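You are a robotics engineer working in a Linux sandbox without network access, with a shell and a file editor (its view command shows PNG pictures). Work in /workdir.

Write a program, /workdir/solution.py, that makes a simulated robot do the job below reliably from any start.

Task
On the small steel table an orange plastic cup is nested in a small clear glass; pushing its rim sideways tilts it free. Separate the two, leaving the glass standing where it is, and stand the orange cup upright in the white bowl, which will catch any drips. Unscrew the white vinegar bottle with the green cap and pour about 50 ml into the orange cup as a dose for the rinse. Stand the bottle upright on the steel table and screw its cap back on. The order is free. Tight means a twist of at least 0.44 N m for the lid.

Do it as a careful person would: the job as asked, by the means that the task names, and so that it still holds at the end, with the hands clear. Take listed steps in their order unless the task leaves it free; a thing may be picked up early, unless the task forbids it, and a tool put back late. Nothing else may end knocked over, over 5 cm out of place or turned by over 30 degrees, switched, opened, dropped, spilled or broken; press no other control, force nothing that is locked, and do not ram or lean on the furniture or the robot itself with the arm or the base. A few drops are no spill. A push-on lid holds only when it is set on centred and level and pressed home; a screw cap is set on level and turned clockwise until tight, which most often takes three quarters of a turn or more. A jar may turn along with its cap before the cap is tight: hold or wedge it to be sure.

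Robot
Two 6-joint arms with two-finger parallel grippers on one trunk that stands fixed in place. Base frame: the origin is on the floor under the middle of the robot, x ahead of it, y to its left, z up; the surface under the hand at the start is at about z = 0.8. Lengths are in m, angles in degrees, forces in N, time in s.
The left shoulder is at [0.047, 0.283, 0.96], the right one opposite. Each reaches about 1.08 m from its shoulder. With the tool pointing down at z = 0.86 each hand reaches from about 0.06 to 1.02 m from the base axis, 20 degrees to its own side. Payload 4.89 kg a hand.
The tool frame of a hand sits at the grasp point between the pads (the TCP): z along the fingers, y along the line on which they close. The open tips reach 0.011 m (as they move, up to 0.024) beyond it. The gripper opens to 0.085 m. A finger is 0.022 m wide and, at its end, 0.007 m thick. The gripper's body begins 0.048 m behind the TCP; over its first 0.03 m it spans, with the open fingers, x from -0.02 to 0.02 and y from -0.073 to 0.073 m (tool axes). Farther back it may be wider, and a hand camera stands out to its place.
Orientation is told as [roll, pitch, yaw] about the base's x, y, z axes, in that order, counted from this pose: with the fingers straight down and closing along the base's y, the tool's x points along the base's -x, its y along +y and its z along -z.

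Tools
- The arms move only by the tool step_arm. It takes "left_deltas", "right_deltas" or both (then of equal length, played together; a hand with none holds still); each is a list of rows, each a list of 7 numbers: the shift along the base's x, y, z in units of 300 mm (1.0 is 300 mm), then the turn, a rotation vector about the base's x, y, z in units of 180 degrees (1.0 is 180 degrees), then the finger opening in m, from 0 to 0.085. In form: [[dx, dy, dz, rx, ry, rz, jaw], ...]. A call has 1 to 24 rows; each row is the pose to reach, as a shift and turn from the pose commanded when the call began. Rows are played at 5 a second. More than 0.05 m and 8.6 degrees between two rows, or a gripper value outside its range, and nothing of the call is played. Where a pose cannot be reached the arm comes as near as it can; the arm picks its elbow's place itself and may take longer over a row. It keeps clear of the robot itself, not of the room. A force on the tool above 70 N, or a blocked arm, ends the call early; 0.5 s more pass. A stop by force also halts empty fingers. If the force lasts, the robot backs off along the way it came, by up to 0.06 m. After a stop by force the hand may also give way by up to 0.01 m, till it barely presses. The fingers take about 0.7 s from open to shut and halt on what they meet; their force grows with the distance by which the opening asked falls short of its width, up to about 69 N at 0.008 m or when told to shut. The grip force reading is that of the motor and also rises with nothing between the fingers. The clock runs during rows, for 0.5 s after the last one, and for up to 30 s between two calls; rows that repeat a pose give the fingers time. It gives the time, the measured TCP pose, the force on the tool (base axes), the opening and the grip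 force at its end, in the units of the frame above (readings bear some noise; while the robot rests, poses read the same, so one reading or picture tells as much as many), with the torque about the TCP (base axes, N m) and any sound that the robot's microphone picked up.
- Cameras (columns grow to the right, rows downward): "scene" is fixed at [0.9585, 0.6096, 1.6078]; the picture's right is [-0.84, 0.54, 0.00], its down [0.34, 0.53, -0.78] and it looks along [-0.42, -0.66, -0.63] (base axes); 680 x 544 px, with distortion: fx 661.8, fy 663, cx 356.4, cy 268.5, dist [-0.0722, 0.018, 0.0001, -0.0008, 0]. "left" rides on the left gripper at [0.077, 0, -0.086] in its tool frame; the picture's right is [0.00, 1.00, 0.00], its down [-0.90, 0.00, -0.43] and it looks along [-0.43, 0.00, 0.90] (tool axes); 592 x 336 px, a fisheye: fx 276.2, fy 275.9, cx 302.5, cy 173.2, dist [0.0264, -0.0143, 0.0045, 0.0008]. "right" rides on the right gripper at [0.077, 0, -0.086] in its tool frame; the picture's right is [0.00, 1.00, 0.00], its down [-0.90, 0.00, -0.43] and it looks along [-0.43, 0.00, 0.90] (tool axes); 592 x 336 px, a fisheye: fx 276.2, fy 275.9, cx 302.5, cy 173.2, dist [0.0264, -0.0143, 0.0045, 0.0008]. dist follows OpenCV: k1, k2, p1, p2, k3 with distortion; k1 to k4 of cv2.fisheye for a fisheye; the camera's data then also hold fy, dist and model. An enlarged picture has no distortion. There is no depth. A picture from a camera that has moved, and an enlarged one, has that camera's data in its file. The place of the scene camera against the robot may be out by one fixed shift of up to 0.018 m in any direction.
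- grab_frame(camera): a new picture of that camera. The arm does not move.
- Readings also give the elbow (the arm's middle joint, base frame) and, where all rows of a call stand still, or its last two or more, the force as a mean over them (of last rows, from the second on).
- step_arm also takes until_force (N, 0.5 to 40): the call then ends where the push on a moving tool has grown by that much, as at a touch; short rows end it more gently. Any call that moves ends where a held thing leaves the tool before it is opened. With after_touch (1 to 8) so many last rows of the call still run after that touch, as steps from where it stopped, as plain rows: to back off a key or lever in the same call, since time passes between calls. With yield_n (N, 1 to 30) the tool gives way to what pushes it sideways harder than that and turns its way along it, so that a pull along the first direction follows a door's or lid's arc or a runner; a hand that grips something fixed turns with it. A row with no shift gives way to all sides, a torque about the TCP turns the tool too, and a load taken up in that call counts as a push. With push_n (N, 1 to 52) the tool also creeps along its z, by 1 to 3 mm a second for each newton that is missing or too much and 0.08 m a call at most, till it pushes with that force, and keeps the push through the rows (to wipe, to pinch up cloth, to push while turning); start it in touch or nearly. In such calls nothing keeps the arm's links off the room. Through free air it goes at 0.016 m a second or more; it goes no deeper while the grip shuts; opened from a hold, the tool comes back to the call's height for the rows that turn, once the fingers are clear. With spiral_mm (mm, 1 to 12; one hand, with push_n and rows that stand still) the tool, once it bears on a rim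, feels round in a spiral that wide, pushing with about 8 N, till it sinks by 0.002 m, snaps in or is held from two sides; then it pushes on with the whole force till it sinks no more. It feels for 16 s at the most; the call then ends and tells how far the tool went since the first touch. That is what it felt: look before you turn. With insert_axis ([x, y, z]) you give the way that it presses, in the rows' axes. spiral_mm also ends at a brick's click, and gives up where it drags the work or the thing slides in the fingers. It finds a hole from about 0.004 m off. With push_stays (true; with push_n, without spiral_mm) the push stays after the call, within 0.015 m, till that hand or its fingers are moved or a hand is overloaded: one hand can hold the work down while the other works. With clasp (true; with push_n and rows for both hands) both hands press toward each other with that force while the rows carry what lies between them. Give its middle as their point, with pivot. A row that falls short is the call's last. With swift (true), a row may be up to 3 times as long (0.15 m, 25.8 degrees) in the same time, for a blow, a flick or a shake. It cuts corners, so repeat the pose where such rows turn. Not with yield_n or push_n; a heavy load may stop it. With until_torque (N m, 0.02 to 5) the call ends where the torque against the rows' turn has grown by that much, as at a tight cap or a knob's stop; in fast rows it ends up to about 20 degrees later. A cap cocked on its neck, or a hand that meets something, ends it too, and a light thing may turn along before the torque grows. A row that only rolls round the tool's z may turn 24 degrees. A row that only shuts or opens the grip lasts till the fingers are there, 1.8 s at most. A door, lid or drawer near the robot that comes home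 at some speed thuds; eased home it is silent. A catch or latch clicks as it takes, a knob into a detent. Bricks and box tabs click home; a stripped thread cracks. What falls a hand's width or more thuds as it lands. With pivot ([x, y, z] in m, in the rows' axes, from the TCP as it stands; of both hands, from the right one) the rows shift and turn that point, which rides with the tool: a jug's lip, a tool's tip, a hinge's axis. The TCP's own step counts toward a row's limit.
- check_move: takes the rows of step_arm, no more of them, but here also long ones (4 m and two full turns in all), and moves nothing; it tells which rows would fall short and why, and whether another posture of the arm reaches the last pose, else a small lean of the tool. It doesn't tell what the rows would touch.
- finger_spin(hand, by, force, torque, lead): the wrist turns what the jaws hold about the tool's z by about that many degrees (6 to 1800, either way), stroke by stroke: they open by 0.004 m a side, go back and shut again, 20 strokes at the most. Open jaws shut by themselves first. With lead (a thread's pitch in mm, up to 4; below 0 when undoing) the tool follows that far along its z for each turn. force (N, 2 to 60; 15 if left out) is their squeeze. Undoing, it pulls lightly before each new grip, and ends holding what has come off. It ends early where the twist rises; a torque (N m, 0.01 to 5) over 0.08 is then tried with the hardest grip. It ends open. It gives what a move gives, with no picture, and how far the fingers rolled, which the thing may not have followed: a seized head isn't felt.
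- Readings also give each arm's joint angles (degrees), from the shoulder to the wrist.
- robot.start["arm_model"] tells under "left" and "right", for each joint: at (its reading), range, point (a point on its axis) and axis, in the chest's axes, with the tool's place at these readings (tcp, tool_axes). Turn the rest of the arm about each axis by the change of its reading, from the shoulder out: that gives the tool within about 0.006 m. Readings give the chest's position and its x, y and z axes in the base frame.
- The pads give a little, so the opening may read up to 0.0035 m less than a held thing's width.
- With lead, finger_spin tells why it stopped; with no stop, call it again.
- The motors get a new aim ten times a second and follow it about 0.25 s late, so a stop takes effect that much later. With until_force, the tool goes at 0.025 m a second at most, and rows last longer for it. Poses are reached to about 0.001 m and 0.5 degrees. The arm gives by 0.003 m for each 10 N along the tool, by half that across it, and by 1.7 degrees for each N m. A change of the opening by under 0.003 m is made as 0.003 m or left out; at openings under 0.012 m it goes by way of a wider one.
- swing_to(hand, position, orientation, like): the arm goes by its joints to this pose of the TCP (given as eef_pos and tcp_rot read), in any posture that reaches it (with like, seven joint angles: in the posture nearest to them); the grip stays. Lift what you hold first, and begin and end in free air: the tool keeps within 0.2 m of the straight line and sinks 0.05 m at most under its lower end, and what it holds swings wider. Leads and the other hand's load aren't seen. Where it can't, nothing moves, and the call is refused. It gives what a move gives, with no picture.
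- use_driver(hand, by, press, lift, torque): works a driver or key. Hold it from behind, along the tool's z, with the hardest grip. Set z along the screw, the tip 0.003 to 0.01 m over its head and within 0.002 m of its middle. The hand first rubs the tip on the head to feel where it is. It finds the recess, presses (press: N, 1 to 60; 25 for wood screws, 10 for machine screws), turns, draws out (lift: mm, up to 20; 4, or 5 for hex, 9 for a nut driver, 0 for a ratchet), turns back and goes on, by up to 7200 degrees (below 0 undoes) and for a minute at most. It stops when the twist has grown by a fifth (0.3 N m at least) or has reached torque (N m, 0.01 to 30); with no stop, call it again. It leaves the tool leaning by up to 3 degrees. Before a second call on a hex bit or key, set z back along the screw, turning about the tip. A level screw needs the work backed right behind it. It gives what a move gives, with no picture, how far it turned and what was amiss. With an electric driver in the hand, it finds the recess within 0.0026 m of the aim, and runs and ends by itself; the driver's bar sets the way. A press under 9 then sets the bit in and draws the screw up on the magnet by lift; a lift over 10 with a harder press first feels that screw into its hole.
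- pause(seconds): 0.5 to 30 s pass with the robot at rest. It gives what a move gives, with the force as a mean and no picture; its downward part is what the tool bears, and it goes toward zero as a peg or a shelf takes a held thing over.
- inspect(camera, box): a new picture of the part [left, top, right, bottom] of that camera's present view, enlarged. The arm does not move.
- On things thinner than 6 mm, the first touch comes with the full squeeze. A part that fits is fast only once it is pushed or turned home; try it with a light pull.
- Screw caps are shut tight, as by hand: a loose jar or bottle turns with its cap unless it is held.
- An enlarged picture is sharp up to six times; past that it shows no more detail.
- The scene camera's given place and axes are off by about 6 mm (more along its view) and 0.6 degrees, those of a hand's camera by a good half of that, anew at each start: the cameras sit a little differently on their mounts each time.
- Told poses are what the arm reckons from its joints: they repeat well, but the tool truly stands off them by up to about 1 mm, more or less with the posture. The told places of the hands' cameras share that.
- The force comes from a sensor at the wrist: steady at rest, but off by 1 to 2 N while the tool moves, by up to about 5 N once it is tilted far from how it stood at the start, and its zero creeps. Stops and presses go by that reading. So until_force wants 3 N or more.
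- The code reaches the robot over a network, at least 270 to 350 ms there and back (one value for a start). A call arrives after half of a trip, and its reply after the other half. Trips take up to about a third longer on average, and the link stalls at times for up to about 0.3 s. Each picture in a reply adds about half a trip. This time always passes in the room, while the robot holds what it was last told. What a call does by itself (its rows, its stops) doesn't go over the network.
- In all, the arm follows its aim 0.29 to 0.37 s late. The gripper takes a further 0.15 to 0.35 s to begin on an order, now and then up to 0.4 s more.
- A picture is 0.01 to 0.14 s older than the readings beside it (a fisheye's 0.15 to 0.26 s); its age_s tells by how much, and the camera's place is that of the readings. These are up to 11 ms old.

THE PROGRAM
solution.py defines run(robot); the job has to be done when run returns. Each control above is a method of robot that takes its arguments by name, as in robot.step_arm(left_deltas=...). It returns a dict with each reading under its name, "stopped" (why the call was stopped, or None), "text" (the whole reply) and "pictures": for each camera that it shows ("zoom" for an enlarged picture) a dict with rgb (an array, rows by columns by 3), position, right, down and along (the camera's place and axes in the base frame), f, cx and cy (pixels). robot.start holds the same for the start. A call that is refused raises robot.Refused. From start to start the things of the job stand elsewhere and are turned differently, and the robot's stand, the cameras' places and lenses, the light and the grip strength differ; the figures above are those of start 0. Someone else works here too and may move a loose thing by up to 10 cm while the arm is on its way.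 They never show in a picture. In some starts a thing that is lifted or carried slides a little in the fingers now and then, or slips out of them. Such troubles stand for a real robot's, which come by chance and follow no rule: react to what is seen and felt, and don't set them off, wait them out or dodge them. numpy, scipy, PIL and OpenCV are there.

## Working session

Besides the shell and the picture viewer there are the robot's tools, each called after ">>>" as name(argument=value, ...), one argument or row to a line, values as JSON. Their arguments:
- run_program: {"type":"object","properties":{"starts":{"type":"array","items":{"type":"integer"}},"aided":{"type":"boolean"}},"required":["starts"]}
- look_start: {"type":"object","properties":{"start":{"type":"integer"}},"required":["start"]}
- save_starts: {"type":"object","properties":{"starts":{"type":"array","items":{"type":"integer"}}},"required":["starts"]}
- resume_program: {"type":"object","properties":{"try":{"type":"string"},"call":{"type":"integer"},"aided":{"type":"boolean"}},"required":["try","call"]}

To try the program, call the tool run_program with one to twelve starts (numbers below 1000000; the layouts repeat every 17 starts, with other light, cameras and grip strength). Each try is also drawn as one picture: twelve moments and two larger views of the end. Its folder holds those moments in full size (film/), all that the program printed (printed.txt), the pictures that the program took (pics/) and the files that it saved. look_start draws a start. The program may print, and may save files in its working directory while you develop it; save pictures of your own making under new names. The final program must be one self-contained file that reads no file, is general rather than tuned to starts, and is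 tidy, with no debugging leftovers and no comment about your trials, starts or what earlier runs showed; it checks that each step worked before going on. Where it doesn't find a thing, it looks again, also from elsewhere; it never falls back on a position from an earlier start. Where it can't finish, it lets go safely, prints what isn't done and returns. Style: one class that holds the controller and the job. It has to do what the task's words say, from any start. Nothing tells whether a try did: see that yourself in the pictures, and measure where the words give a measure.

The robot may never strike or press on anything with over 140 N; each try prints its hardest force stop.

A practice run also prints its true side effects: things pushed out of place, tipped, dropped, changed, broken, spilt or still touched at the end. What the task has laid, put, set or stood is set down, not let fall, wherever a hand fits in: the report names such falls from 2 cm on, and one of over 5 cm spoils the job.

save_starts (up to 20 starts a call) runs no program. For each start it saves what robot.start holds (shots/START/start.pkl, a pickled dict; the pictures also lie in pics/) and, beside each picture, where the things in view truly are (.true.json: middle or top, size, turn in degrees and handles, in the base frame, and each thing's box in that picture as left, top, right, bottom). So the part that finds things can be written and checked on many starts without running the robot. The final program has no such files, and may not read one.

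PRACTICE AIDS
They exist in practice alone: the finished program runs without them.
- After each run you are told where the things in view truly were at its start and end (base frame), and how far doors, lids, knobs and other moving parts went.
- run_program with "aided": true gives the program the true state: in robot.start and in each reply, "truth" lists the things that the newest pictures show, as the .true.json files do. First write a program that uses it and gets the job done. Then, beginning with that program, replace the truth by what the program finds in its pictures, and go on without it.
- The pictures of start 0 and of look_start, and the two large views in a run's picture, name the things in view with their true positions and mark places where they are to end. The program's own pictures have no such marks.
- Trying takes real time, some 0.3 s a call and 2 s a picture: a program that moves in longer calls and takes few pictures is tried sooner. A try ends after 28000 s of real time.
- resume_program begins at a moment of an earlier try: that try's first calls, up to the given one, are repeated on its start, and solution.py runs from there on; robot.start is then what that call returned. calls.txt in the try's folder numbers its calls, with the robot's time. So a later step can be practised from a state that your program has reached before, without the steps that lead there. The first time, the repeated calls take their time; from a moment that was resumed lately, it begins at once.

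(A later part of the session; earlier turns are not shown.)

>>> run_program(
  starts=[212,213,214,215,216,222,227,300,301,302,303,304],
  aided=false,
)

```text
start 212: the program ran to its end; ended at 380 s after 207 calls; force stops 0; side effects: none; picture: runs/029_start212/film.png
truly, at the start (base frame, m): dosing cup middle [0.754, -0.03, 0.843], turned 90.0 degrees; breakfast bowl middle [0.579, -0.105, 0.827], turned -84.0 degrees; cleaning vinegar bottle middle [0.435, -0.047, 0.904], turned 77.0 degrees; ware table top [0.65, -0.02, 0.8], turned 90.0 degrees; stud press lever middle [0.649, -0.43, 1.089], turned to -0.0 degrees (shut 0.0, open 19.0); lid middle [0.435, -0.047, 1.0], turned 77.0 degrees; press ram middle [0.69, -0.43, 0.991], slid to -0.0 (shut 0.0, open 0.042); apron strap middle [0.548, -0.425, 0.862], its own corners [[0.586, -0.559, 0.861], [0.594, -0.299, 0.861], [0.523, -0.293, 0.861], [0.514, -0.551, 0.862]], 100% lying open; lid middle [0.94, -0.32, 1.11], turned -100.0 degrees
truly, at the end (base frame, m): dosing cup middle [0.577, -0.105, 0.839], turned 76.0 degrees; breakfast bowl middle [0.579, -0.105, 0.827], turned -84.0 degrees; cleaning vinegar bottle middle [0.435, -0.046, 0.904], turned 84.0 degrees; ware table top [0.65, -0.02, 0.8], turned 90.0 degrees; lid middle [0.435, -0.046, 1.001], turned 172.0 degrees; stud press lever middle [0.649, -0.43, 1.089], turned to -0.0 degrees (shut 0.0, open 19.0)
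truly, parts that move: stud press lever turns from 0 (shut) to 19 (open) degrees: -0 at the start, -0 to -0 on the way, -0 at the end; press ram slides from 0 (shut) to 42 (open) mm: -0 at the start, -0 to -0 on the way, -0 at the end
The orange cup holds about 49 ml.

start 213: the program ran to its end; ended at 385 s after 219 calls; force stops 0; side effects: none; picture: runs/029_start213/film.png
truly, at the start (base frame, m): dosing cup middle [0.761, -0.03, 0.843], turned 90.0 degrees; breakfast bowl middle [0.422, 0.065, 0.827], turned -104.0 degrees; cleaning vinegar bottle middle [0.533, -0.152, 0.904], turned -77.0 degrees; ware table top [0.65, -0.02, 0.8], turned 90.0 degrees; lid middle [0.533, -0.152, 1.0], turned -77.0 degrees; stud press lever middle [0.649, -0.43, 1.089], turned to -0.0 degrees (shut 0.0, open 19.0); press ram middle [0.69, -0.43, 0.991], slid to -0.0 (shut 0.0, open 0.042)
truly, at the end (base frame, m): dosing cup middle [0.424, 0.062, 0.839], turned 106.0 degrees; breakfast bowl middle [0.422, 0.065, 0.827], turned -104.0 degrees; cleaning vinegar bottle middle [0.531, -0.153, 0.904], turned -85.0 degrees; ware table top [0.65, -0.02, 0.8], turned 90.0 degrees; lid middle [0.531, -0.153, 1.001], turned 6.0 degrees; stud press lever middle [0.649, -0.43, 1.089], turned to -0.0 degrees (shut 0.0, open 19.0)
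truly, parts that move: stud press lever turns from 0 (shut) to 19 (open) degrees: -0 at the start, -0 to -0 on the way, -0 at the end; press ram slides from 0 (shut) to 42 (open) mm: -0 at the start, -0 to -0 on the way, -0 at the end
The orange cup holds about 52 ml.

start 214: the program ran to its end; ended at 382 s after 220 calls; force stops 0; side effects: none; picture: runs/029_start214/film.png
truly, at the start (base frame, m): dosing cup middle [0.79, 0.151, 0.843], turned 90.0 degrees; breakfast bowl middle [0.624, 0.015, 0.827], turned 91.0 degrees; cleaning vinegar bottle middle [0.473, 0.13, 0.904], turned -40.0 degrees; ware table top [0.65, 0.03, 0.8], turned 90.0 degrees; stud press lever middle [0.649, -0.38, 1.089], turned to -0.0 degrees (shut 0.0, open 19.0); lid middle [0.473, 0.13, 1.0], turned -40.0 degrees; press ram middle [0.69, -0.38, 0.991], slid to -0.0 (shut 0.0, open 0.042); apron strap middle [0.548, -0.375, 0.862], its own corners [[0.586, -0.509, 0.861], [0.594, -0.249, 0.861], [0.523, -0.243, 0.861], [0.514, -0.501, 0.862]], 100% lying open
truly, at the end (base frame, m): dosing cup middle [0.624, 0.016, 0.839], turned 74.0 degrees; breakfast bowl middle [0.624, 0.015, 0.827], turned 91.0 degrees; cleaning vinegar bottle middle [0.474, 0.13, 0.904], turned -42.0 degrees; ware table top [0.65, 0.03, 0.8], turned 90.0 degrees; lid middle [0.474, 0.13, 1.001], turned 21.0 degrees; stud press lever middle [0.649, -0.38, 1.089], turned to -0.0 degrees (shut 0.0, open 19.0); press ram middle [0.69, -0.38, 0.991], slid to -0.0 (shut 0.0, open 0.042)
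truly, parts that move: stud press lever turns from 0 (shut) to 19 (open) degrees: -0 at the start, -0 to -0 on the way, -0 at the end; press ram slides from 0 (shut) to 42 (open) mm: -0 at the start, -0 to -0 on the way, -0 at the end
The orange cup holds about 51 ml.

start 215: the program ran to its end; ended at 369 s after 196 calls; force stops 0; side effects: none; picture: runs/029_start215/film.png
truly, at the start (base frame, m): dosing cup middle [0.78, -0.03, 0.843], turned 90.0 degrees; breakfast bowl middle [0.414, 0.079, 0.827], turned -58.0 degrees; cleaning vinegar bottle middle [0.583, 0.119, 0.904], turned -120.0 degrees; ware table top [0.6, -0.02, 0.8], turned 90.0 degrees; stud press lever middle [0.599, -0.43, 1.089], turned to -0.0 degrees (shut 0.0, open 19.0); lid middle [0.583, 0.119, 1.0], turned -120.0 degrees; press ram middle [0.64, -0.43, 0.991], slid to -0.0 (shut 0.0, open 0.042); apron strap middle [0.498, -0.425, 0.862], its own corners [[0.536, -0.559, 0.861], [0.544, -0.299, 0.861], [0.473, -0.293, 0.861], [0.464, -0.551, 0.862]], 100% lying open; lid middle [0.89, -0.32, 1.11], turned -100.0 degrees; softener bottle middle [0.89, -0.32, 0.989], turned -100.0 degrees; small glass middle [0.78, -0.03, 0.825], turned 90.0 degrees
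truly, at the end (base frame, m): dosing cup middle [0.415, 0.078, 0.839], turned 120.0 degrees; breakfast bowl middle [0.414, 0.079, 0.827], turned -58.0 degrees; cleaning vinegar bottle middle [0.582, 0.119, 0.904], turned -125.0 degrees; ware table top [0.6, -0.02, 0.8], turned 90.0 degrees; stud press lever middle [0.599, -0.43, 1.089], turned to -0.0 degrees (shut 0.0, open 19.0); lid middle [0.582, 0.119, 1.0], turned -58.0 degrees; press ram middle [0.64, -0.43, 0.991], slid to -0.0 (shut 0.0, open 0.042); apron strap middle [0.498, -0.425, 0.862], its own corners [[0.536, -0.559, 0.861], [0.544, -0.299, 0.861], [0.473, -0.293, 0.861], [0.464, -0.551, 0.862]], 100% lying open
truly, parts that move: stud press lever turns from 0 (shut) to 19 (open) degrees: -0 at the start, -0 to -0 on the way, -0 at the end; press ram slides from 0 (shut) to 42 (open) mm: -0 at the start, -0 to -0 on the way, -0 at the end
The orange cup holds about 52 ml.

start 216: the program ran to its end; ended at 380 s after 208 calls; force stops 0; side effects: none; picture: runs/029_start216/film.png
truly, at the start (base frame, m): dosing cup middle [0.79, 0.064, 0.843], turned 90.0 degrees; breakfast bowl middle [0.487, 0.04, 0.827], turned 97.0 degrees; cleaning vinegar bottle middle [0.49, 0.187, 0.904], turned -87.0 degrees; ware table top [0.65, 0.03, 0.8], turned 90.0 degrees; lid middle [0.49, 0.187, 1.0], turned -87.0 degrees; stud press lever middle [0.649, -0.38, 1.089], turned to -0.0 degrees (shut 0.0, open 19.0)
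truly, at the end (base frame, m): dosing cup middle [0.488, 0.041, 0.839], turned 75.0 degrees; breakfast bowl middle [0.487, 0.04, 0.827], turned 97.0 degrees; cleaning vinegar bottle middle [0.49, 0.185, 0.904], turned -85.0 degrees; ware table top [0.65, 0.03, 0.8], turned 90.0 degrees; lid middle [0.49, 0.185, 1.001], turned -22.0 degrees; stud press lever middle [0.649, -0.38, 1.089], turned to -0.0 degrees (shut 0.0, open 19.0); press ram middle [0.69, -0.38, 0.991], slid to -0.0 (shut 0.0, open 0.042)
truly, parts that move: stud press lever turns from 0 (shut) to 19 (open) degrees: -0 at the start, -0 to -0 on the way, -0 at the end; press ram slides from 0 (shut) to 42 (open) mm: -0 at the start, -0 to -0 on the way, -0 at the end
The orange cup holds about 48 ml.

start 222: the program ran to its end; ended at 398 s after 216 calls; force stops 0; side effects: none; picture: runs/029_start222/film.png
truly, at the start (base frame, m): dosing cup middle [0.74, 0.211, 0.843], turned 90.0 degrees; breakfast bowl middle [0.582, 0.14, 0.827], turned 32.0 degrees; cleaning vinegar bottle middle [0.316, 0.163, 0.904], turned 33.0 degrees; ware table top [0.6, 0.08, 0.8], turned 90.0 degrees; lid middle [0.316, 0.163, 1.0], turned 33.0 degrees; stud press lever middle [0.599, -0.33, 1.089], turned to -0.0 degrees (shut 0.0, open 19.0)
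truly, at the end (base frame, m): dosing cup middle [0.582, 0.139, 0.839], turned 75.0 degrees; breakfast bowl middle [0.582, 0.14, 0.827], turned 32.0 degrees; cleaning vinegar bottle middle [0.314, 0.163, 0.904], turned 25.0 degrees; ware table top [0.6, 0.08, 0.8], turned 90.0 degrees; stud press lever middle [0.599, -0.33, 1.089], turned to -0.0 degrees (shut 0.0, open 19.0); lid middle [0.314, 0.163, 1.001], turned 117.0 degrees; press ram middle [0.64, -0.33, 0.991], slid to -0.0 (shut 0.0, open 0.042); apron strap middle [0.498, -0.325, 0.862], its own corners [[0.536, -0.459, 0.861], [0.544, -0.199, 0.861], [0.473, -0.193, 0.861], [0.464, -0.451, 0.862]], 100% lying open
truly, parts that move: stud press lever turns from 0 (shut) to 19 (open) degrees: -0 at the start, -0 to -0 on the way, -0 at the end; press ram slides from 0 (shut) to 42 (open) mm: -0 at the start, -0 to -0 on the way, -0 at the end
The orange cup holds about 51 ml.

start 227: the program ran to its end; ended at 384 s after 213 calls; force stops 0; side effects: none; picture: runs/029_start227/film.png
truly, at the start (base frame, m): dosing cup middle [0.739, 0.07, 0.843], turned 90.0 degrees; breakfast bowl middle [0.433, 0.203, 0.827], turned 15.0 degrees; cleaning vinegar bottle middle [0.477, 0.018, 0.904], turned -10.0 degrees; ware table top [0.65, 0.08, 0.8], turned 90.0 degrees; stud press lever middle [0.649, -0.33, 1.089], turned to -0.0 degrees (shut 0.0, open 19.0); press ram middle [0.69, -0.33, 0.991], slid to -0.0 (shut 0.0, open 0.042); lid middle [0.477, 0.018, 1.0], turned -10.0 degrees; apron strap middle [0.548, -0.325, 0.862], its own corners [[0.586, -0.459, 0.861], [0.594, -0.199, 0.861], [0.523, -0.193, 0.861], [0.514, -0.451, 0.862]], 100% lying open; lid middle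 [0.94, -0.22, 1.11], turned -100.0 degrees
truly, at the end (base frame, m): dosing cup middle [0.433, 0.204, 0.839], turned 110.0 degrees; breakfast bowl middle [0.433, 0.203, 0.827], turned 15.0 degrees; cleaning vinegar bottle middle [0.475, 0.021, 0.904], turned -7.0 degrees; ware table top [0.65, 0.08, 0.8], turned 90.0 degrees; stud press lever middle [0.649, -0.33, 1.089], turned to -0.0 degrees (shut 0.0, open 19.0); lid middle [0.475, 0.021, 1.0], turned 80.0 degrees; press ram middle [0.69, -0.33, 0.991], slid to -0.0 (shut 0.0, open 0.042); apron strap middle [0.548, -0.325, 0.862], its own corners [[0.586, -0.459, 0.861], [0.594, -0.199, 0.861], [0.523, -0.193, 0.861], [0.514, -0.451, 0.862]], 100% lying open
truly, parts that move: stud press lever turns from 0 (shut) to 19 (open) degrees: -0 at the start, -0 to -0 on the way, -0 at the end; press ram slides from 0 (shut) to 42 (open) mm: -0 at the start, -0 to -0 on the way, -0 at the end
The orange cup holds about 51 ml.

start 300: the program ran to its end; ended at 369 s after 207 calls; force stops 0; side effects: none; picture: runs/029_start300/film.png
truly, at the start (base frame, m): dosing cup middle [0.78, -0.03, 0.843], turned 90.0 degrees; breakfast bowl middle [0.414, 0.079, 0.827], turned -58.0 degrees; cleaning vinegar bottle middle [0.583, 0.119, 0.904], turned -120.0 degrees; ware table top [0.6, -0.02, 0.8], turned 90.0 degrees; lid middle [0.583, 0.119, 1.0], turned -120.0 degrees; stud press lever middle [0.599, -0.43, 1.089], turned to -0.0 degrees (shut 0.0, open 19.0); press ram middle [0.64, -0.43, 0.991], slid to -0.0 (shut 0.0, open 0.042); apron strap middle [0.498, -0.425, 0.862], its own corners [[0.536, -0.559, 0.861], [0.544, -0.299, 0.861], [0.473, -0.293, 0.861], [0.464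, -0.551, 0.862]], 100% lying open
truly, at the end (base frame, m): dosing cup middle [0.412, 0.083, 0.839], turned 127.0 degrees; breakfast bowl middle [0.414, 0.079, 0.827], turned -58.0 degrees; cleaning vinegar bottle middle [0.59, 0.127, 0.904], turned -125.0 degrees; ware table top [0.6, -0.02, 0.8], turned 90.0 degrees; stud press lever middle [0.599, -0.43, 1.089], turned to -0.0 degrees (shut 0.0, open 19.0); lid middle [0.59, 0.127, 1.001], turned -52.0 degrees; press ram middle [0.64, -0.43, 0.991], slid to -0.0 (shut 0.0, open 0.042); apron strap middle [0.498, -0.425, 0.862], its own corners [[0.536, -0.559, 0.861], [0.544, -0.299, 0.861], [0.473, -0.293, 0.861], [0.464, -0.551, 0.862]], 100% lying open
truly, parts that move: stud press lever turns from 0 (shut) to 19 (open) degrees: -0 at the start, -0 to -0 on the way, -0 at the end; press ram slides from 0 (shut) to 42 (open) mm: -0 at the start, -0 to -0 on the way, -0 at the end
The orange cup holds about 51 ml.

start 301: the program ran to its end; ended at 381 s after 219 calls; force stops 0; side effects: none; picture: runs/029_start301/film.png
truly, at the start (base frame, m): dosing cup middle [0.79, 0.064, 0.843], turned 90.0 degrees; breakfast bowl middle [0.487, 0.04, 0.827], turned 97.0 degrees; cleaning vinegar bottle middle [0.49, 0.187, 0.904], turned -87.0 degrees; ware table top [0.65, 0.03, 0.8], turned 90.0 degrees; lid middle [0.49, 0.187, 1.0], turned -87.0 degrees; stud press lever middle [0.649, -0.38, 1.089], turned to -0.0 degrees (shut 0.0, open 19.0); press ram middle [0.69, -0.38, 0.991], slid to -0.0 (shut 0.0, open 0.042); apron strap middle [0.548, -0.375, 0.862], its own corners [[0.586, -0.509, 0.861], [0.594, -0.249, 0.861], [0.523, -0.243, 0.861], [0.514, -0.501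, 0.862]], 100% lying open
truly, at the end (base frame, m): dosing cup middle [0.488, 0.041, 0.839], turned 75.0 degrees; breakfast bowl middle [0.487, 0.04, 0.827], turned 97.0 degrees; cleaning vinegar bottle middle [0.491, 0.186, 0.904], turned -85.0 degrees; ware table top [0.65, 0.03, 0.8], turned 90.0 degrees; lid middle [0.491, 0.186, 1.001], turned -54.0 degrees; stud press lever middle [0.649, -0.38, 1.089], turned to -0.0 degrees (shut 0.0, open 19.0); press ram middle [0.69, -0.38, 0.991], slid to -0.0 (shut 0.0, open 0.042)
truly, parts that move: stud press lever turns from 0 (shut) to 19 (open) degrees: -0 at the start, -0 to -0 on the way, -0 at the end; press ram slides from 0 (shut) to 42 (open) mm: -0 at the start, -0 to -0 on the way, -0 at the end
The orange cup holds about 51 ml.

start 302: the program ran to its end; ended at 385 s after 203 calls; force stops 0; side effects: none; picture: runs/029_start302/film.png
truly, at the start (base frame, m): dosing cup middle [0.79, -0.065, 0.843], turned 90.0 degrees; breakfast bowl middle [0.459, -0.031, 0.827], turned 70.0 degrees; cleaning vinegar bottle middle [0.557, 0.101, 0.904], turned -83.0 degrees; ware table top [0.65, 0.03, 0.8], turned 90.0 degrees; stud press lever middle [0.649, -0.38, 1.089], turned to -0.0 degrees (shut 0.0, open 19.0); lid middle [0.557, 0.101, 1.0], turned -83.0 degrees; press ram middle [0.69, -0.38, 0.991], slid to -0.0 (shut 0.0, open 0.042); apron strap middle [0.548, -0.375, 0.862], its own corners [[0.586, -0.509, 0.861], [0.594, -0.249, 0.861], [0.523, -0.243, 0.861], [0.514, -0.501, 0.862]], 100% lying open; lid middle [0.94, -0.27, 1.11], turned -100.0 degrees
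truly, at the end (base frame, m): dosing cup middle [0.457, -0.03, 0.839], turned 105.0 degrees; breakfast bowl middle [0.459, -0.031, 0.827], turned 70.0 degrees; cleaning vinegar bottle middle [0.557, 0.101, 0.904], turned -94.0 degrees; ware table top [0.65, 0.03, 0.8], turned 90.0 degrees; stud press lever middle [0.649, -0.38, 1.089], turned to -0.0 degrees (shut 0.0, open 19.0); lid middle [0.557, 0.101, 1.001], turned -5.0 degrees; press ram middle [0.69, -0.38, 0.991], slid to -0.0 (shut 0.0, open 0.042)
truly, parts that move: stud press lever turns from 0 (shut) to 19 (open) degrees: -0 at the start, -0 to -0 on the way, -0 at the end; press ram slides from 0 (shut) to 42 (open) mm: -0 at the start, -0 to -0 on the way, -0 at the end
The orange cup holds about 52 ml.

start 303: the program ran to its end; ended at 409 s after 223 calls; force stops 0; side effects: none; picture: runs/029_start303/film.png
truly, at the start (base frame, m): dosing cup middle [0.74, 0.104, 0.843], turned 90.0 degrees; breakfast bowl middle [0.601, 0.055, 0.827], turned 54.0 degrees; cleaning vinegar bottle middle [0.448, 0.207, 0.904], turned 111.0 degrees; ware table top [0.6, 0.03, 0.8], turned 90.0 degrees; lid middle [0.448, 0.207, 1.0], turned 111.0 degrees; stud press lever middle [0.599, -0.38, 1.089], turned to -0.0 degrees (shut 0.0, open 19.0); press ram middle [0.64, -0.38, 0.991], slid to -0.0 (shut 0.0, open 0.042); apron strap middle [0.498, -0.375, 0.862], its own corners [[0.536, -0.509, 0.861], [0.544, -0.249, 0.861], [0.473, -0.243, 0.861], [0.464, -0.501, 0.862]], 100% lying open
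truly, at the end (base frame, m): dosing cup middle [0.601, 0.054, 0.839], turned 90.0 degrees; breakfast bowl middle [0.601, 0.055, 0.827], turned 54.0 degrees; cleaning vinegar bottle middle [0.448, 0.209, 0.904], turned 110.0 degrees; ware table top [0.6, 0.03, 0.8], turned 90.0 degrees; lid middle [0.448, 0.209, 1.001], turned 142.0 degrees; stud press lever middle [0.599, -0.38, 1.089], turned to -0.0 degrees (shut 0.0, open 19.0); press ram middle [0.64, -0.38, 0.991], slid to -0.0 (shut 0.0, open 0.042); apron strap middle [0.498, -0.375, 0.862], its own corners [[0.536, -0.509, 0.861], [0.544, -0.249, 0.861], [0.473, -0.243, 0.861], [0.464, -0.501, 0.862]], 100% lying open
truly, parts that move: stud press lever turns from 0 (shut) to 19 (open) degrees: -0 at the start, -0 to -0 on the way, -0 at the end; press ram slides from 0 (shut) to 42 (open) mm: -0 at the start, -0 to -0 on the way, -0 at the end
The orange cup holds about 51 ml.

start 304: the program ran to its end; ended at 414 s after 228 calls; force stops 0; side effects: none; picture: runs/029_start304/film.png
truly, at the start (base frame, m): dosing cup middle [0.79, 0.19, 0.843], turned 90.0 degrees; breakfast bowl middle [0.586, -0.022, 0.827], turned -124.0 degrees; cleaning vinegar bottle middle [0.485, 0.24, 0.904], turned -146.0 degrees; ware table top [0.65, 0.08, 0.8], turned 90.0 degrees; lid middle [0.485, 0.24, 1.0], turned -146.0 degrees; stud press lever middle [0.649, -0.33, 1.089], turned to -0.0 degrees (shut 0.0, open 19.0); press ram middle [0.69, -0.33, 0.991], slid to -0.0 (shut 0.0, open 0.042); apron strap middle [0.548, -0.325, 0.862], its own corners [[0.586, -0.459, 0.861], [0.594, -0.199, 0.861], [0.523, -0.193, 0.861], [0.514, -0.451, 0.862]], 100% lying open
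truly, at the end (base frame, m): dosing cup middle [0.585, -0.021, 0.839], turned 75.0 degrees; breakfast bowl middle [0.586, -0.022, 0.827], turned -124.0 degrees; cleaning vinegar bottle middle [0.484, 0.238, 0.904], turned -146.0 degrees; ware table top [0.65, 0.08, 0.8], turned 90.0 degrees; lid middle [0.484, 0.238, 1.001], turned -80.0 degrees; stud press lever middle [0.649, -0.33, 1.089], turned to -0.0 degrees (shut 0.0, open 19.0); press ram middle [0.69, -0.33, 0.991], slid to -0.0 (shut 0.0, open 0.042); apron strap middle [0.548, -0.325, 0.862], its own corners [[0.586, -0.459, 0.861], [0.594, -0.199, 0.861], [0.523, -0.193, 0.861], [0.514, -0.451, 0.862]], 100% lying open
truly, parts that move: stud press lever turns from 0 (shut) to 19 (open) degrees: -0 at the start, -0 to -0 on the way, -0 at the end; press ram slides from 0 (shut) to 42 (open) mm: -0 at the start, -0 to -0 on the way, -0 at the end
The orange cup holds about 49 ml.
```

```bash
cd /workdir; ls runs/029_start212/film; cat > endview.py <<'E'
import sys,glob,cv2,numpy as np,os
tiles=[]
for d in sorted(glob.glob(f'/workdir/runs/{sys.argv[1]}_start*')):
    # last enlarged picture that is mostly the orange cup
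    best=None
    for f in sorted(glob.glob(d+'/pics/*_zoom.png'))[::-1]:
        im=cv2.imread(f); h=cv2.cvtColor(im,cv2.COLOR_BGR2HSV)
        if (((h[...,0]<14)|(h[...,0]>175))&(h[...,1]>140)).mean()>0.12: best=im; break
    a=cv2.resize(best,(240,240)); cv2.putText(a,d.split('start')[-1],(4,18),0,0.6,(0,255,255),2)
    e=cv2.imread(sorted(glob.glob(d+'/film/*'))[-1])
    tiles.append(np.hstack([a,cv2.resize(e,(300,240))]))
while len(tiles)%3: tiles.append(np.zeros_like(tiles[0]))
cv2.imwrite('/workdir/m.png',np.vstack([np.hstack(tiles[i:i+3]) for i in range(0,len(tiles),3)]))
E
python3 endview.py 029
```

```text
00_0s.png
01_27s.png
02_42s.png
03_66s.png
04_81s.png
05_98s.png
06_117s.png
07_157s.png
08_191s.png
09_238s.png
10_283s.png
11_380s.png
```

View /workdir/m.png

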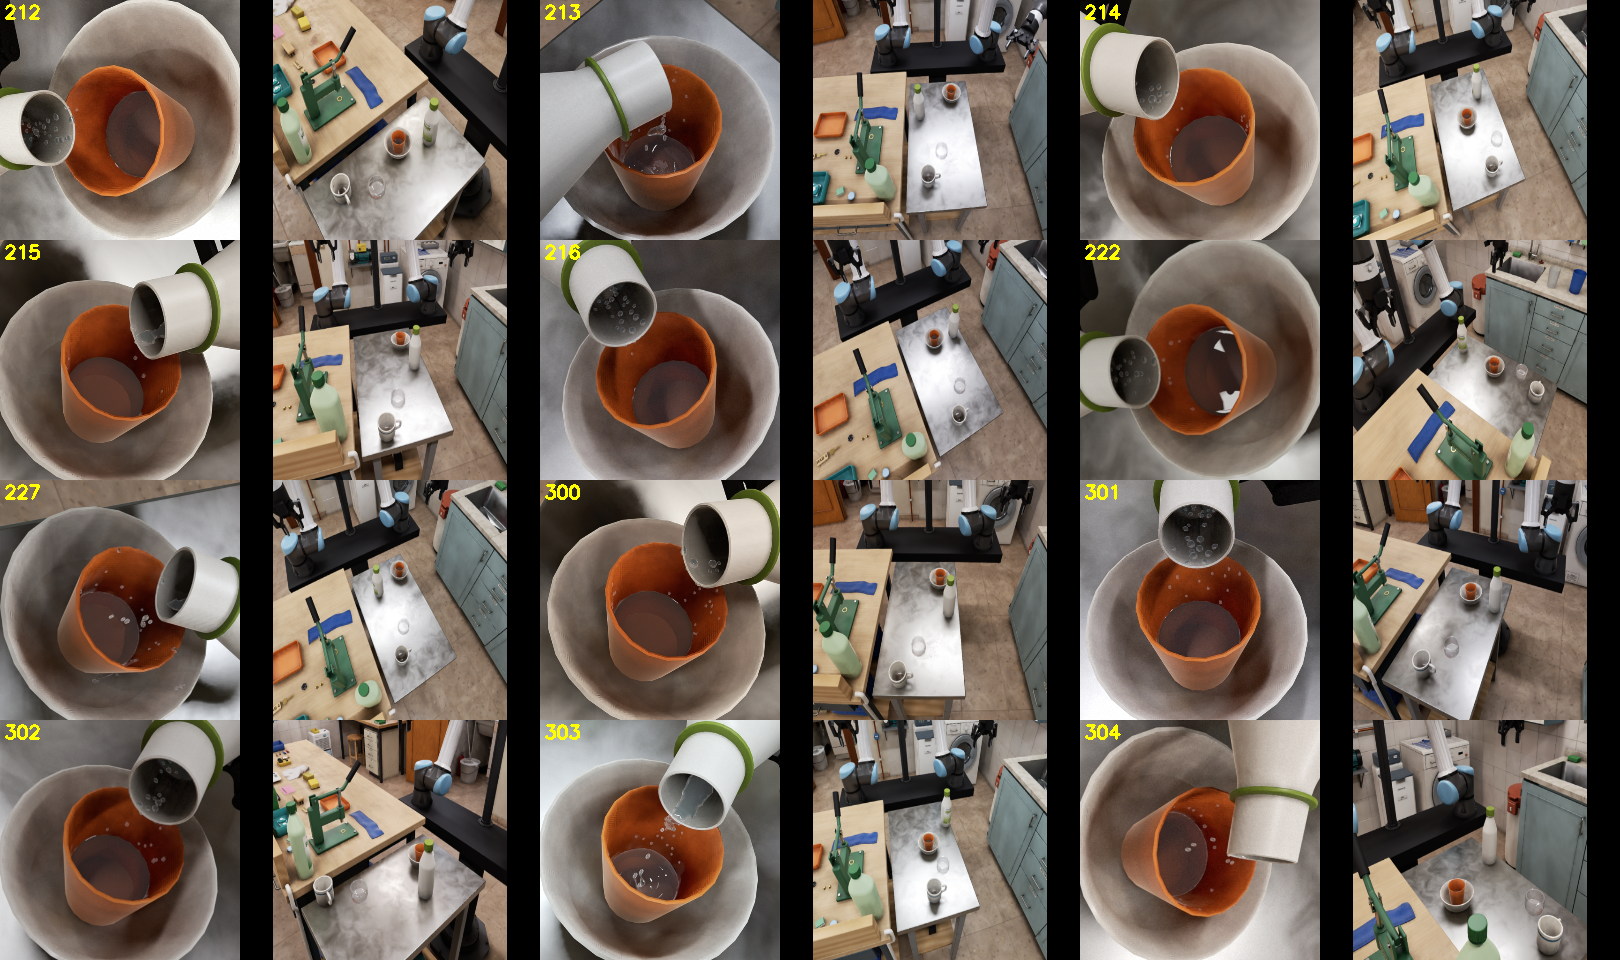

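```bash
cd /workdir && python3 - <<'E'
import sys,glob,cv2,numpy as np,os,json
rows=[]
for s in (213,227,303):
    d=f'/workdir/runs/029_start{s}'
    fs=sorted(glob.glob(d+'/pics/*_zoom.png')); L=[]
    for f in fs:
        im=cv2.imread(f); h=cv2.cvtColor(im,cv2.COLOR_BGR2HSV)
        L.append((((h[...,0]<14)|(h[...,0]>175))&(h[...,1]>140)).mean())
    k=max(i for i,x in enumerate(L) if x>0.12)
    k2=max(i for i,x in enumerate(L) if x>0.06)
    print(s,k,k2,[os.path.basename(f) for f in fs[k:k2+2]],np.round(L[k:k2+2],3))
    t=[]
    for f in fs[k2-2:k2+2]:
        a=cv2.resize(cv2.imread(f),(360,360)); cv2.putText(a,f'{s} '+os.path.basename(f)[:3],(4,18),0,0.6,(0,255,255),2); t.append(a)
    rows.append(np.hstack(t))
cv2.imwrite('m.png',np.vstack(rows))
E
```

```text
213 61 78 ['169_zoom.png', '172_zoom.png', '174_zoom.png', '176_zoom.png', '178_zoom.png', '180_zoom.png', '182_zoom.png', '184_zoom.png', '187_zoom.png', '189_zoom.png', '191_zoom.png', '193_zoom.png', '195_zoom.png', '197_zoom.png', '199_zoom.png', '201_zoom.png', '205_zoom.png', '209_zoom.png', '220_zoom.png'] [0.121 0.117 0.117 0.114 0.111 0.11  0.109 0.111 0.108 0.11  0.108 0.105
 0.107 0.105 0.105 0.1   0.104 0.092 0.   ]
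227 68 72 ['181_zoom.png', '184_zoom.png', '186_zoom.png', '188_zoom.png', '191_zoom.png', '196_zoom.png'] [0.12  0.117 0.118 0.115 0.115 0.044]
303 67 81 ['178_zoom.png', '180_zoom.png', '182_zoom.png', '184_zoom.png', '186_zoom.png', '188_zoom.png', '190_zoom.png', '192_zoom.png', '195_zoom.png', '197_zoom.png', '199_zoom.png', '201_zoom.png', '203_zoom.png', '205_zoom.png', '209_zoom.png', '213_zoom.png'] [0.121 0.115 0.114 0.113 0.114 0.112 0.109 0.107 0.104 0.105 0.102 0.102
 0.101 0.1   0.107 0.033]
```

View /workdir/m.png

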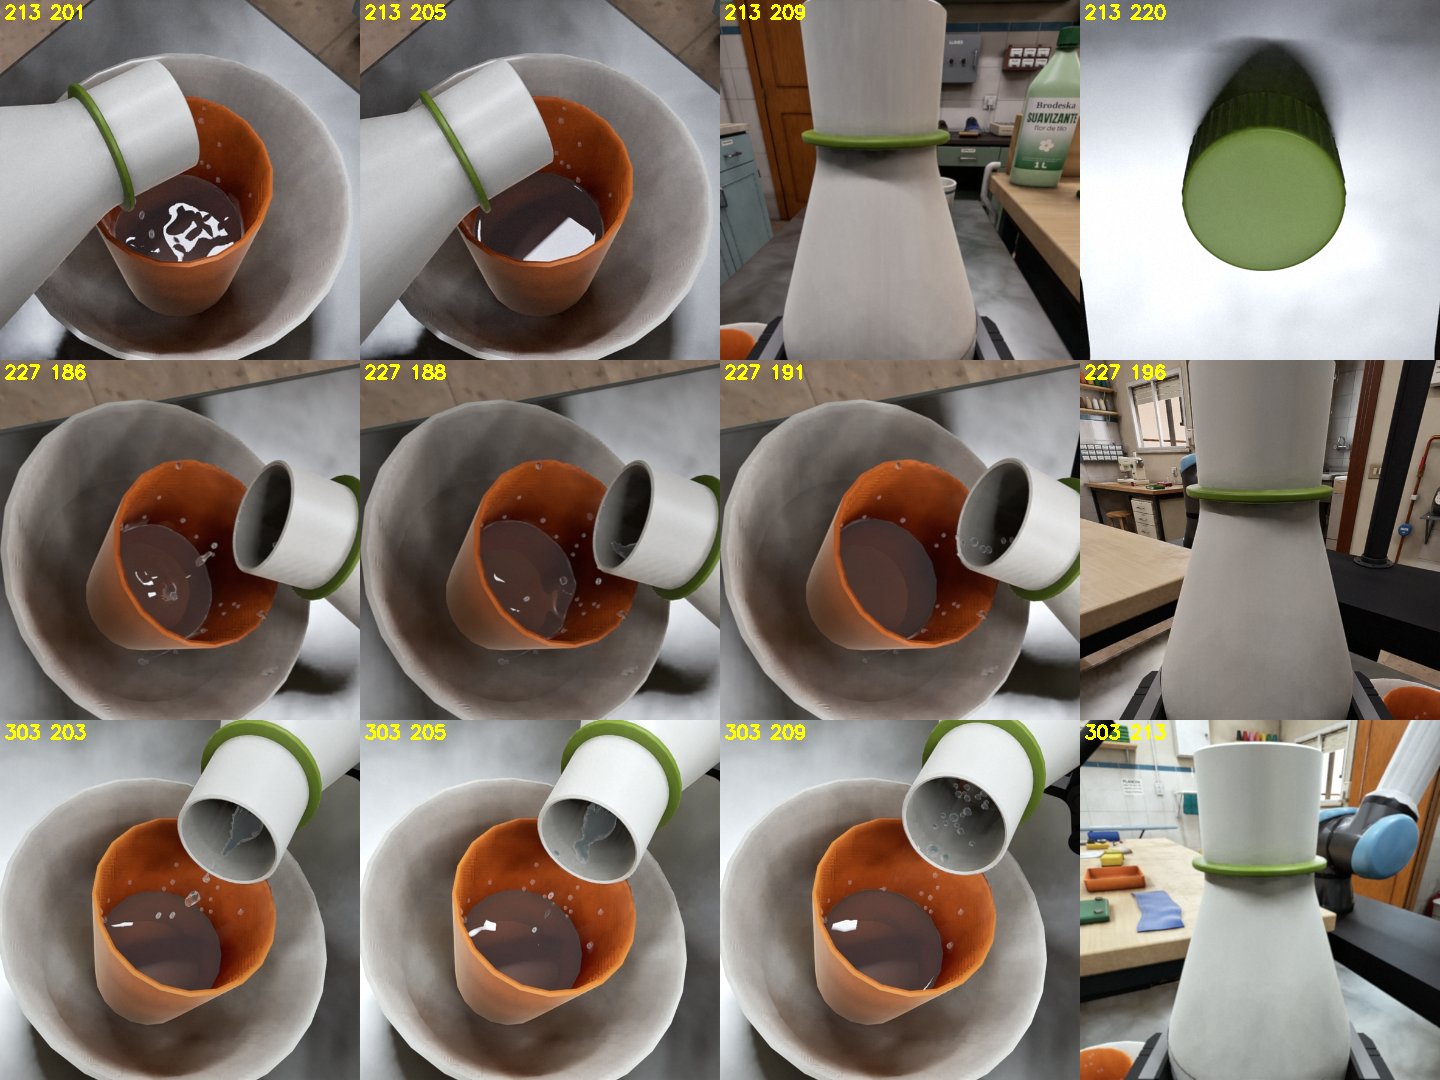

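```bash
cd /workdir && md5sum solution.py solution_029.py
```

```text
64c78c1f8a55f3f798aa2b6250cbcc9f  solution.py
64c78c1f8a55f3f798aa2b6250cbcc9f  solution_029.py
```

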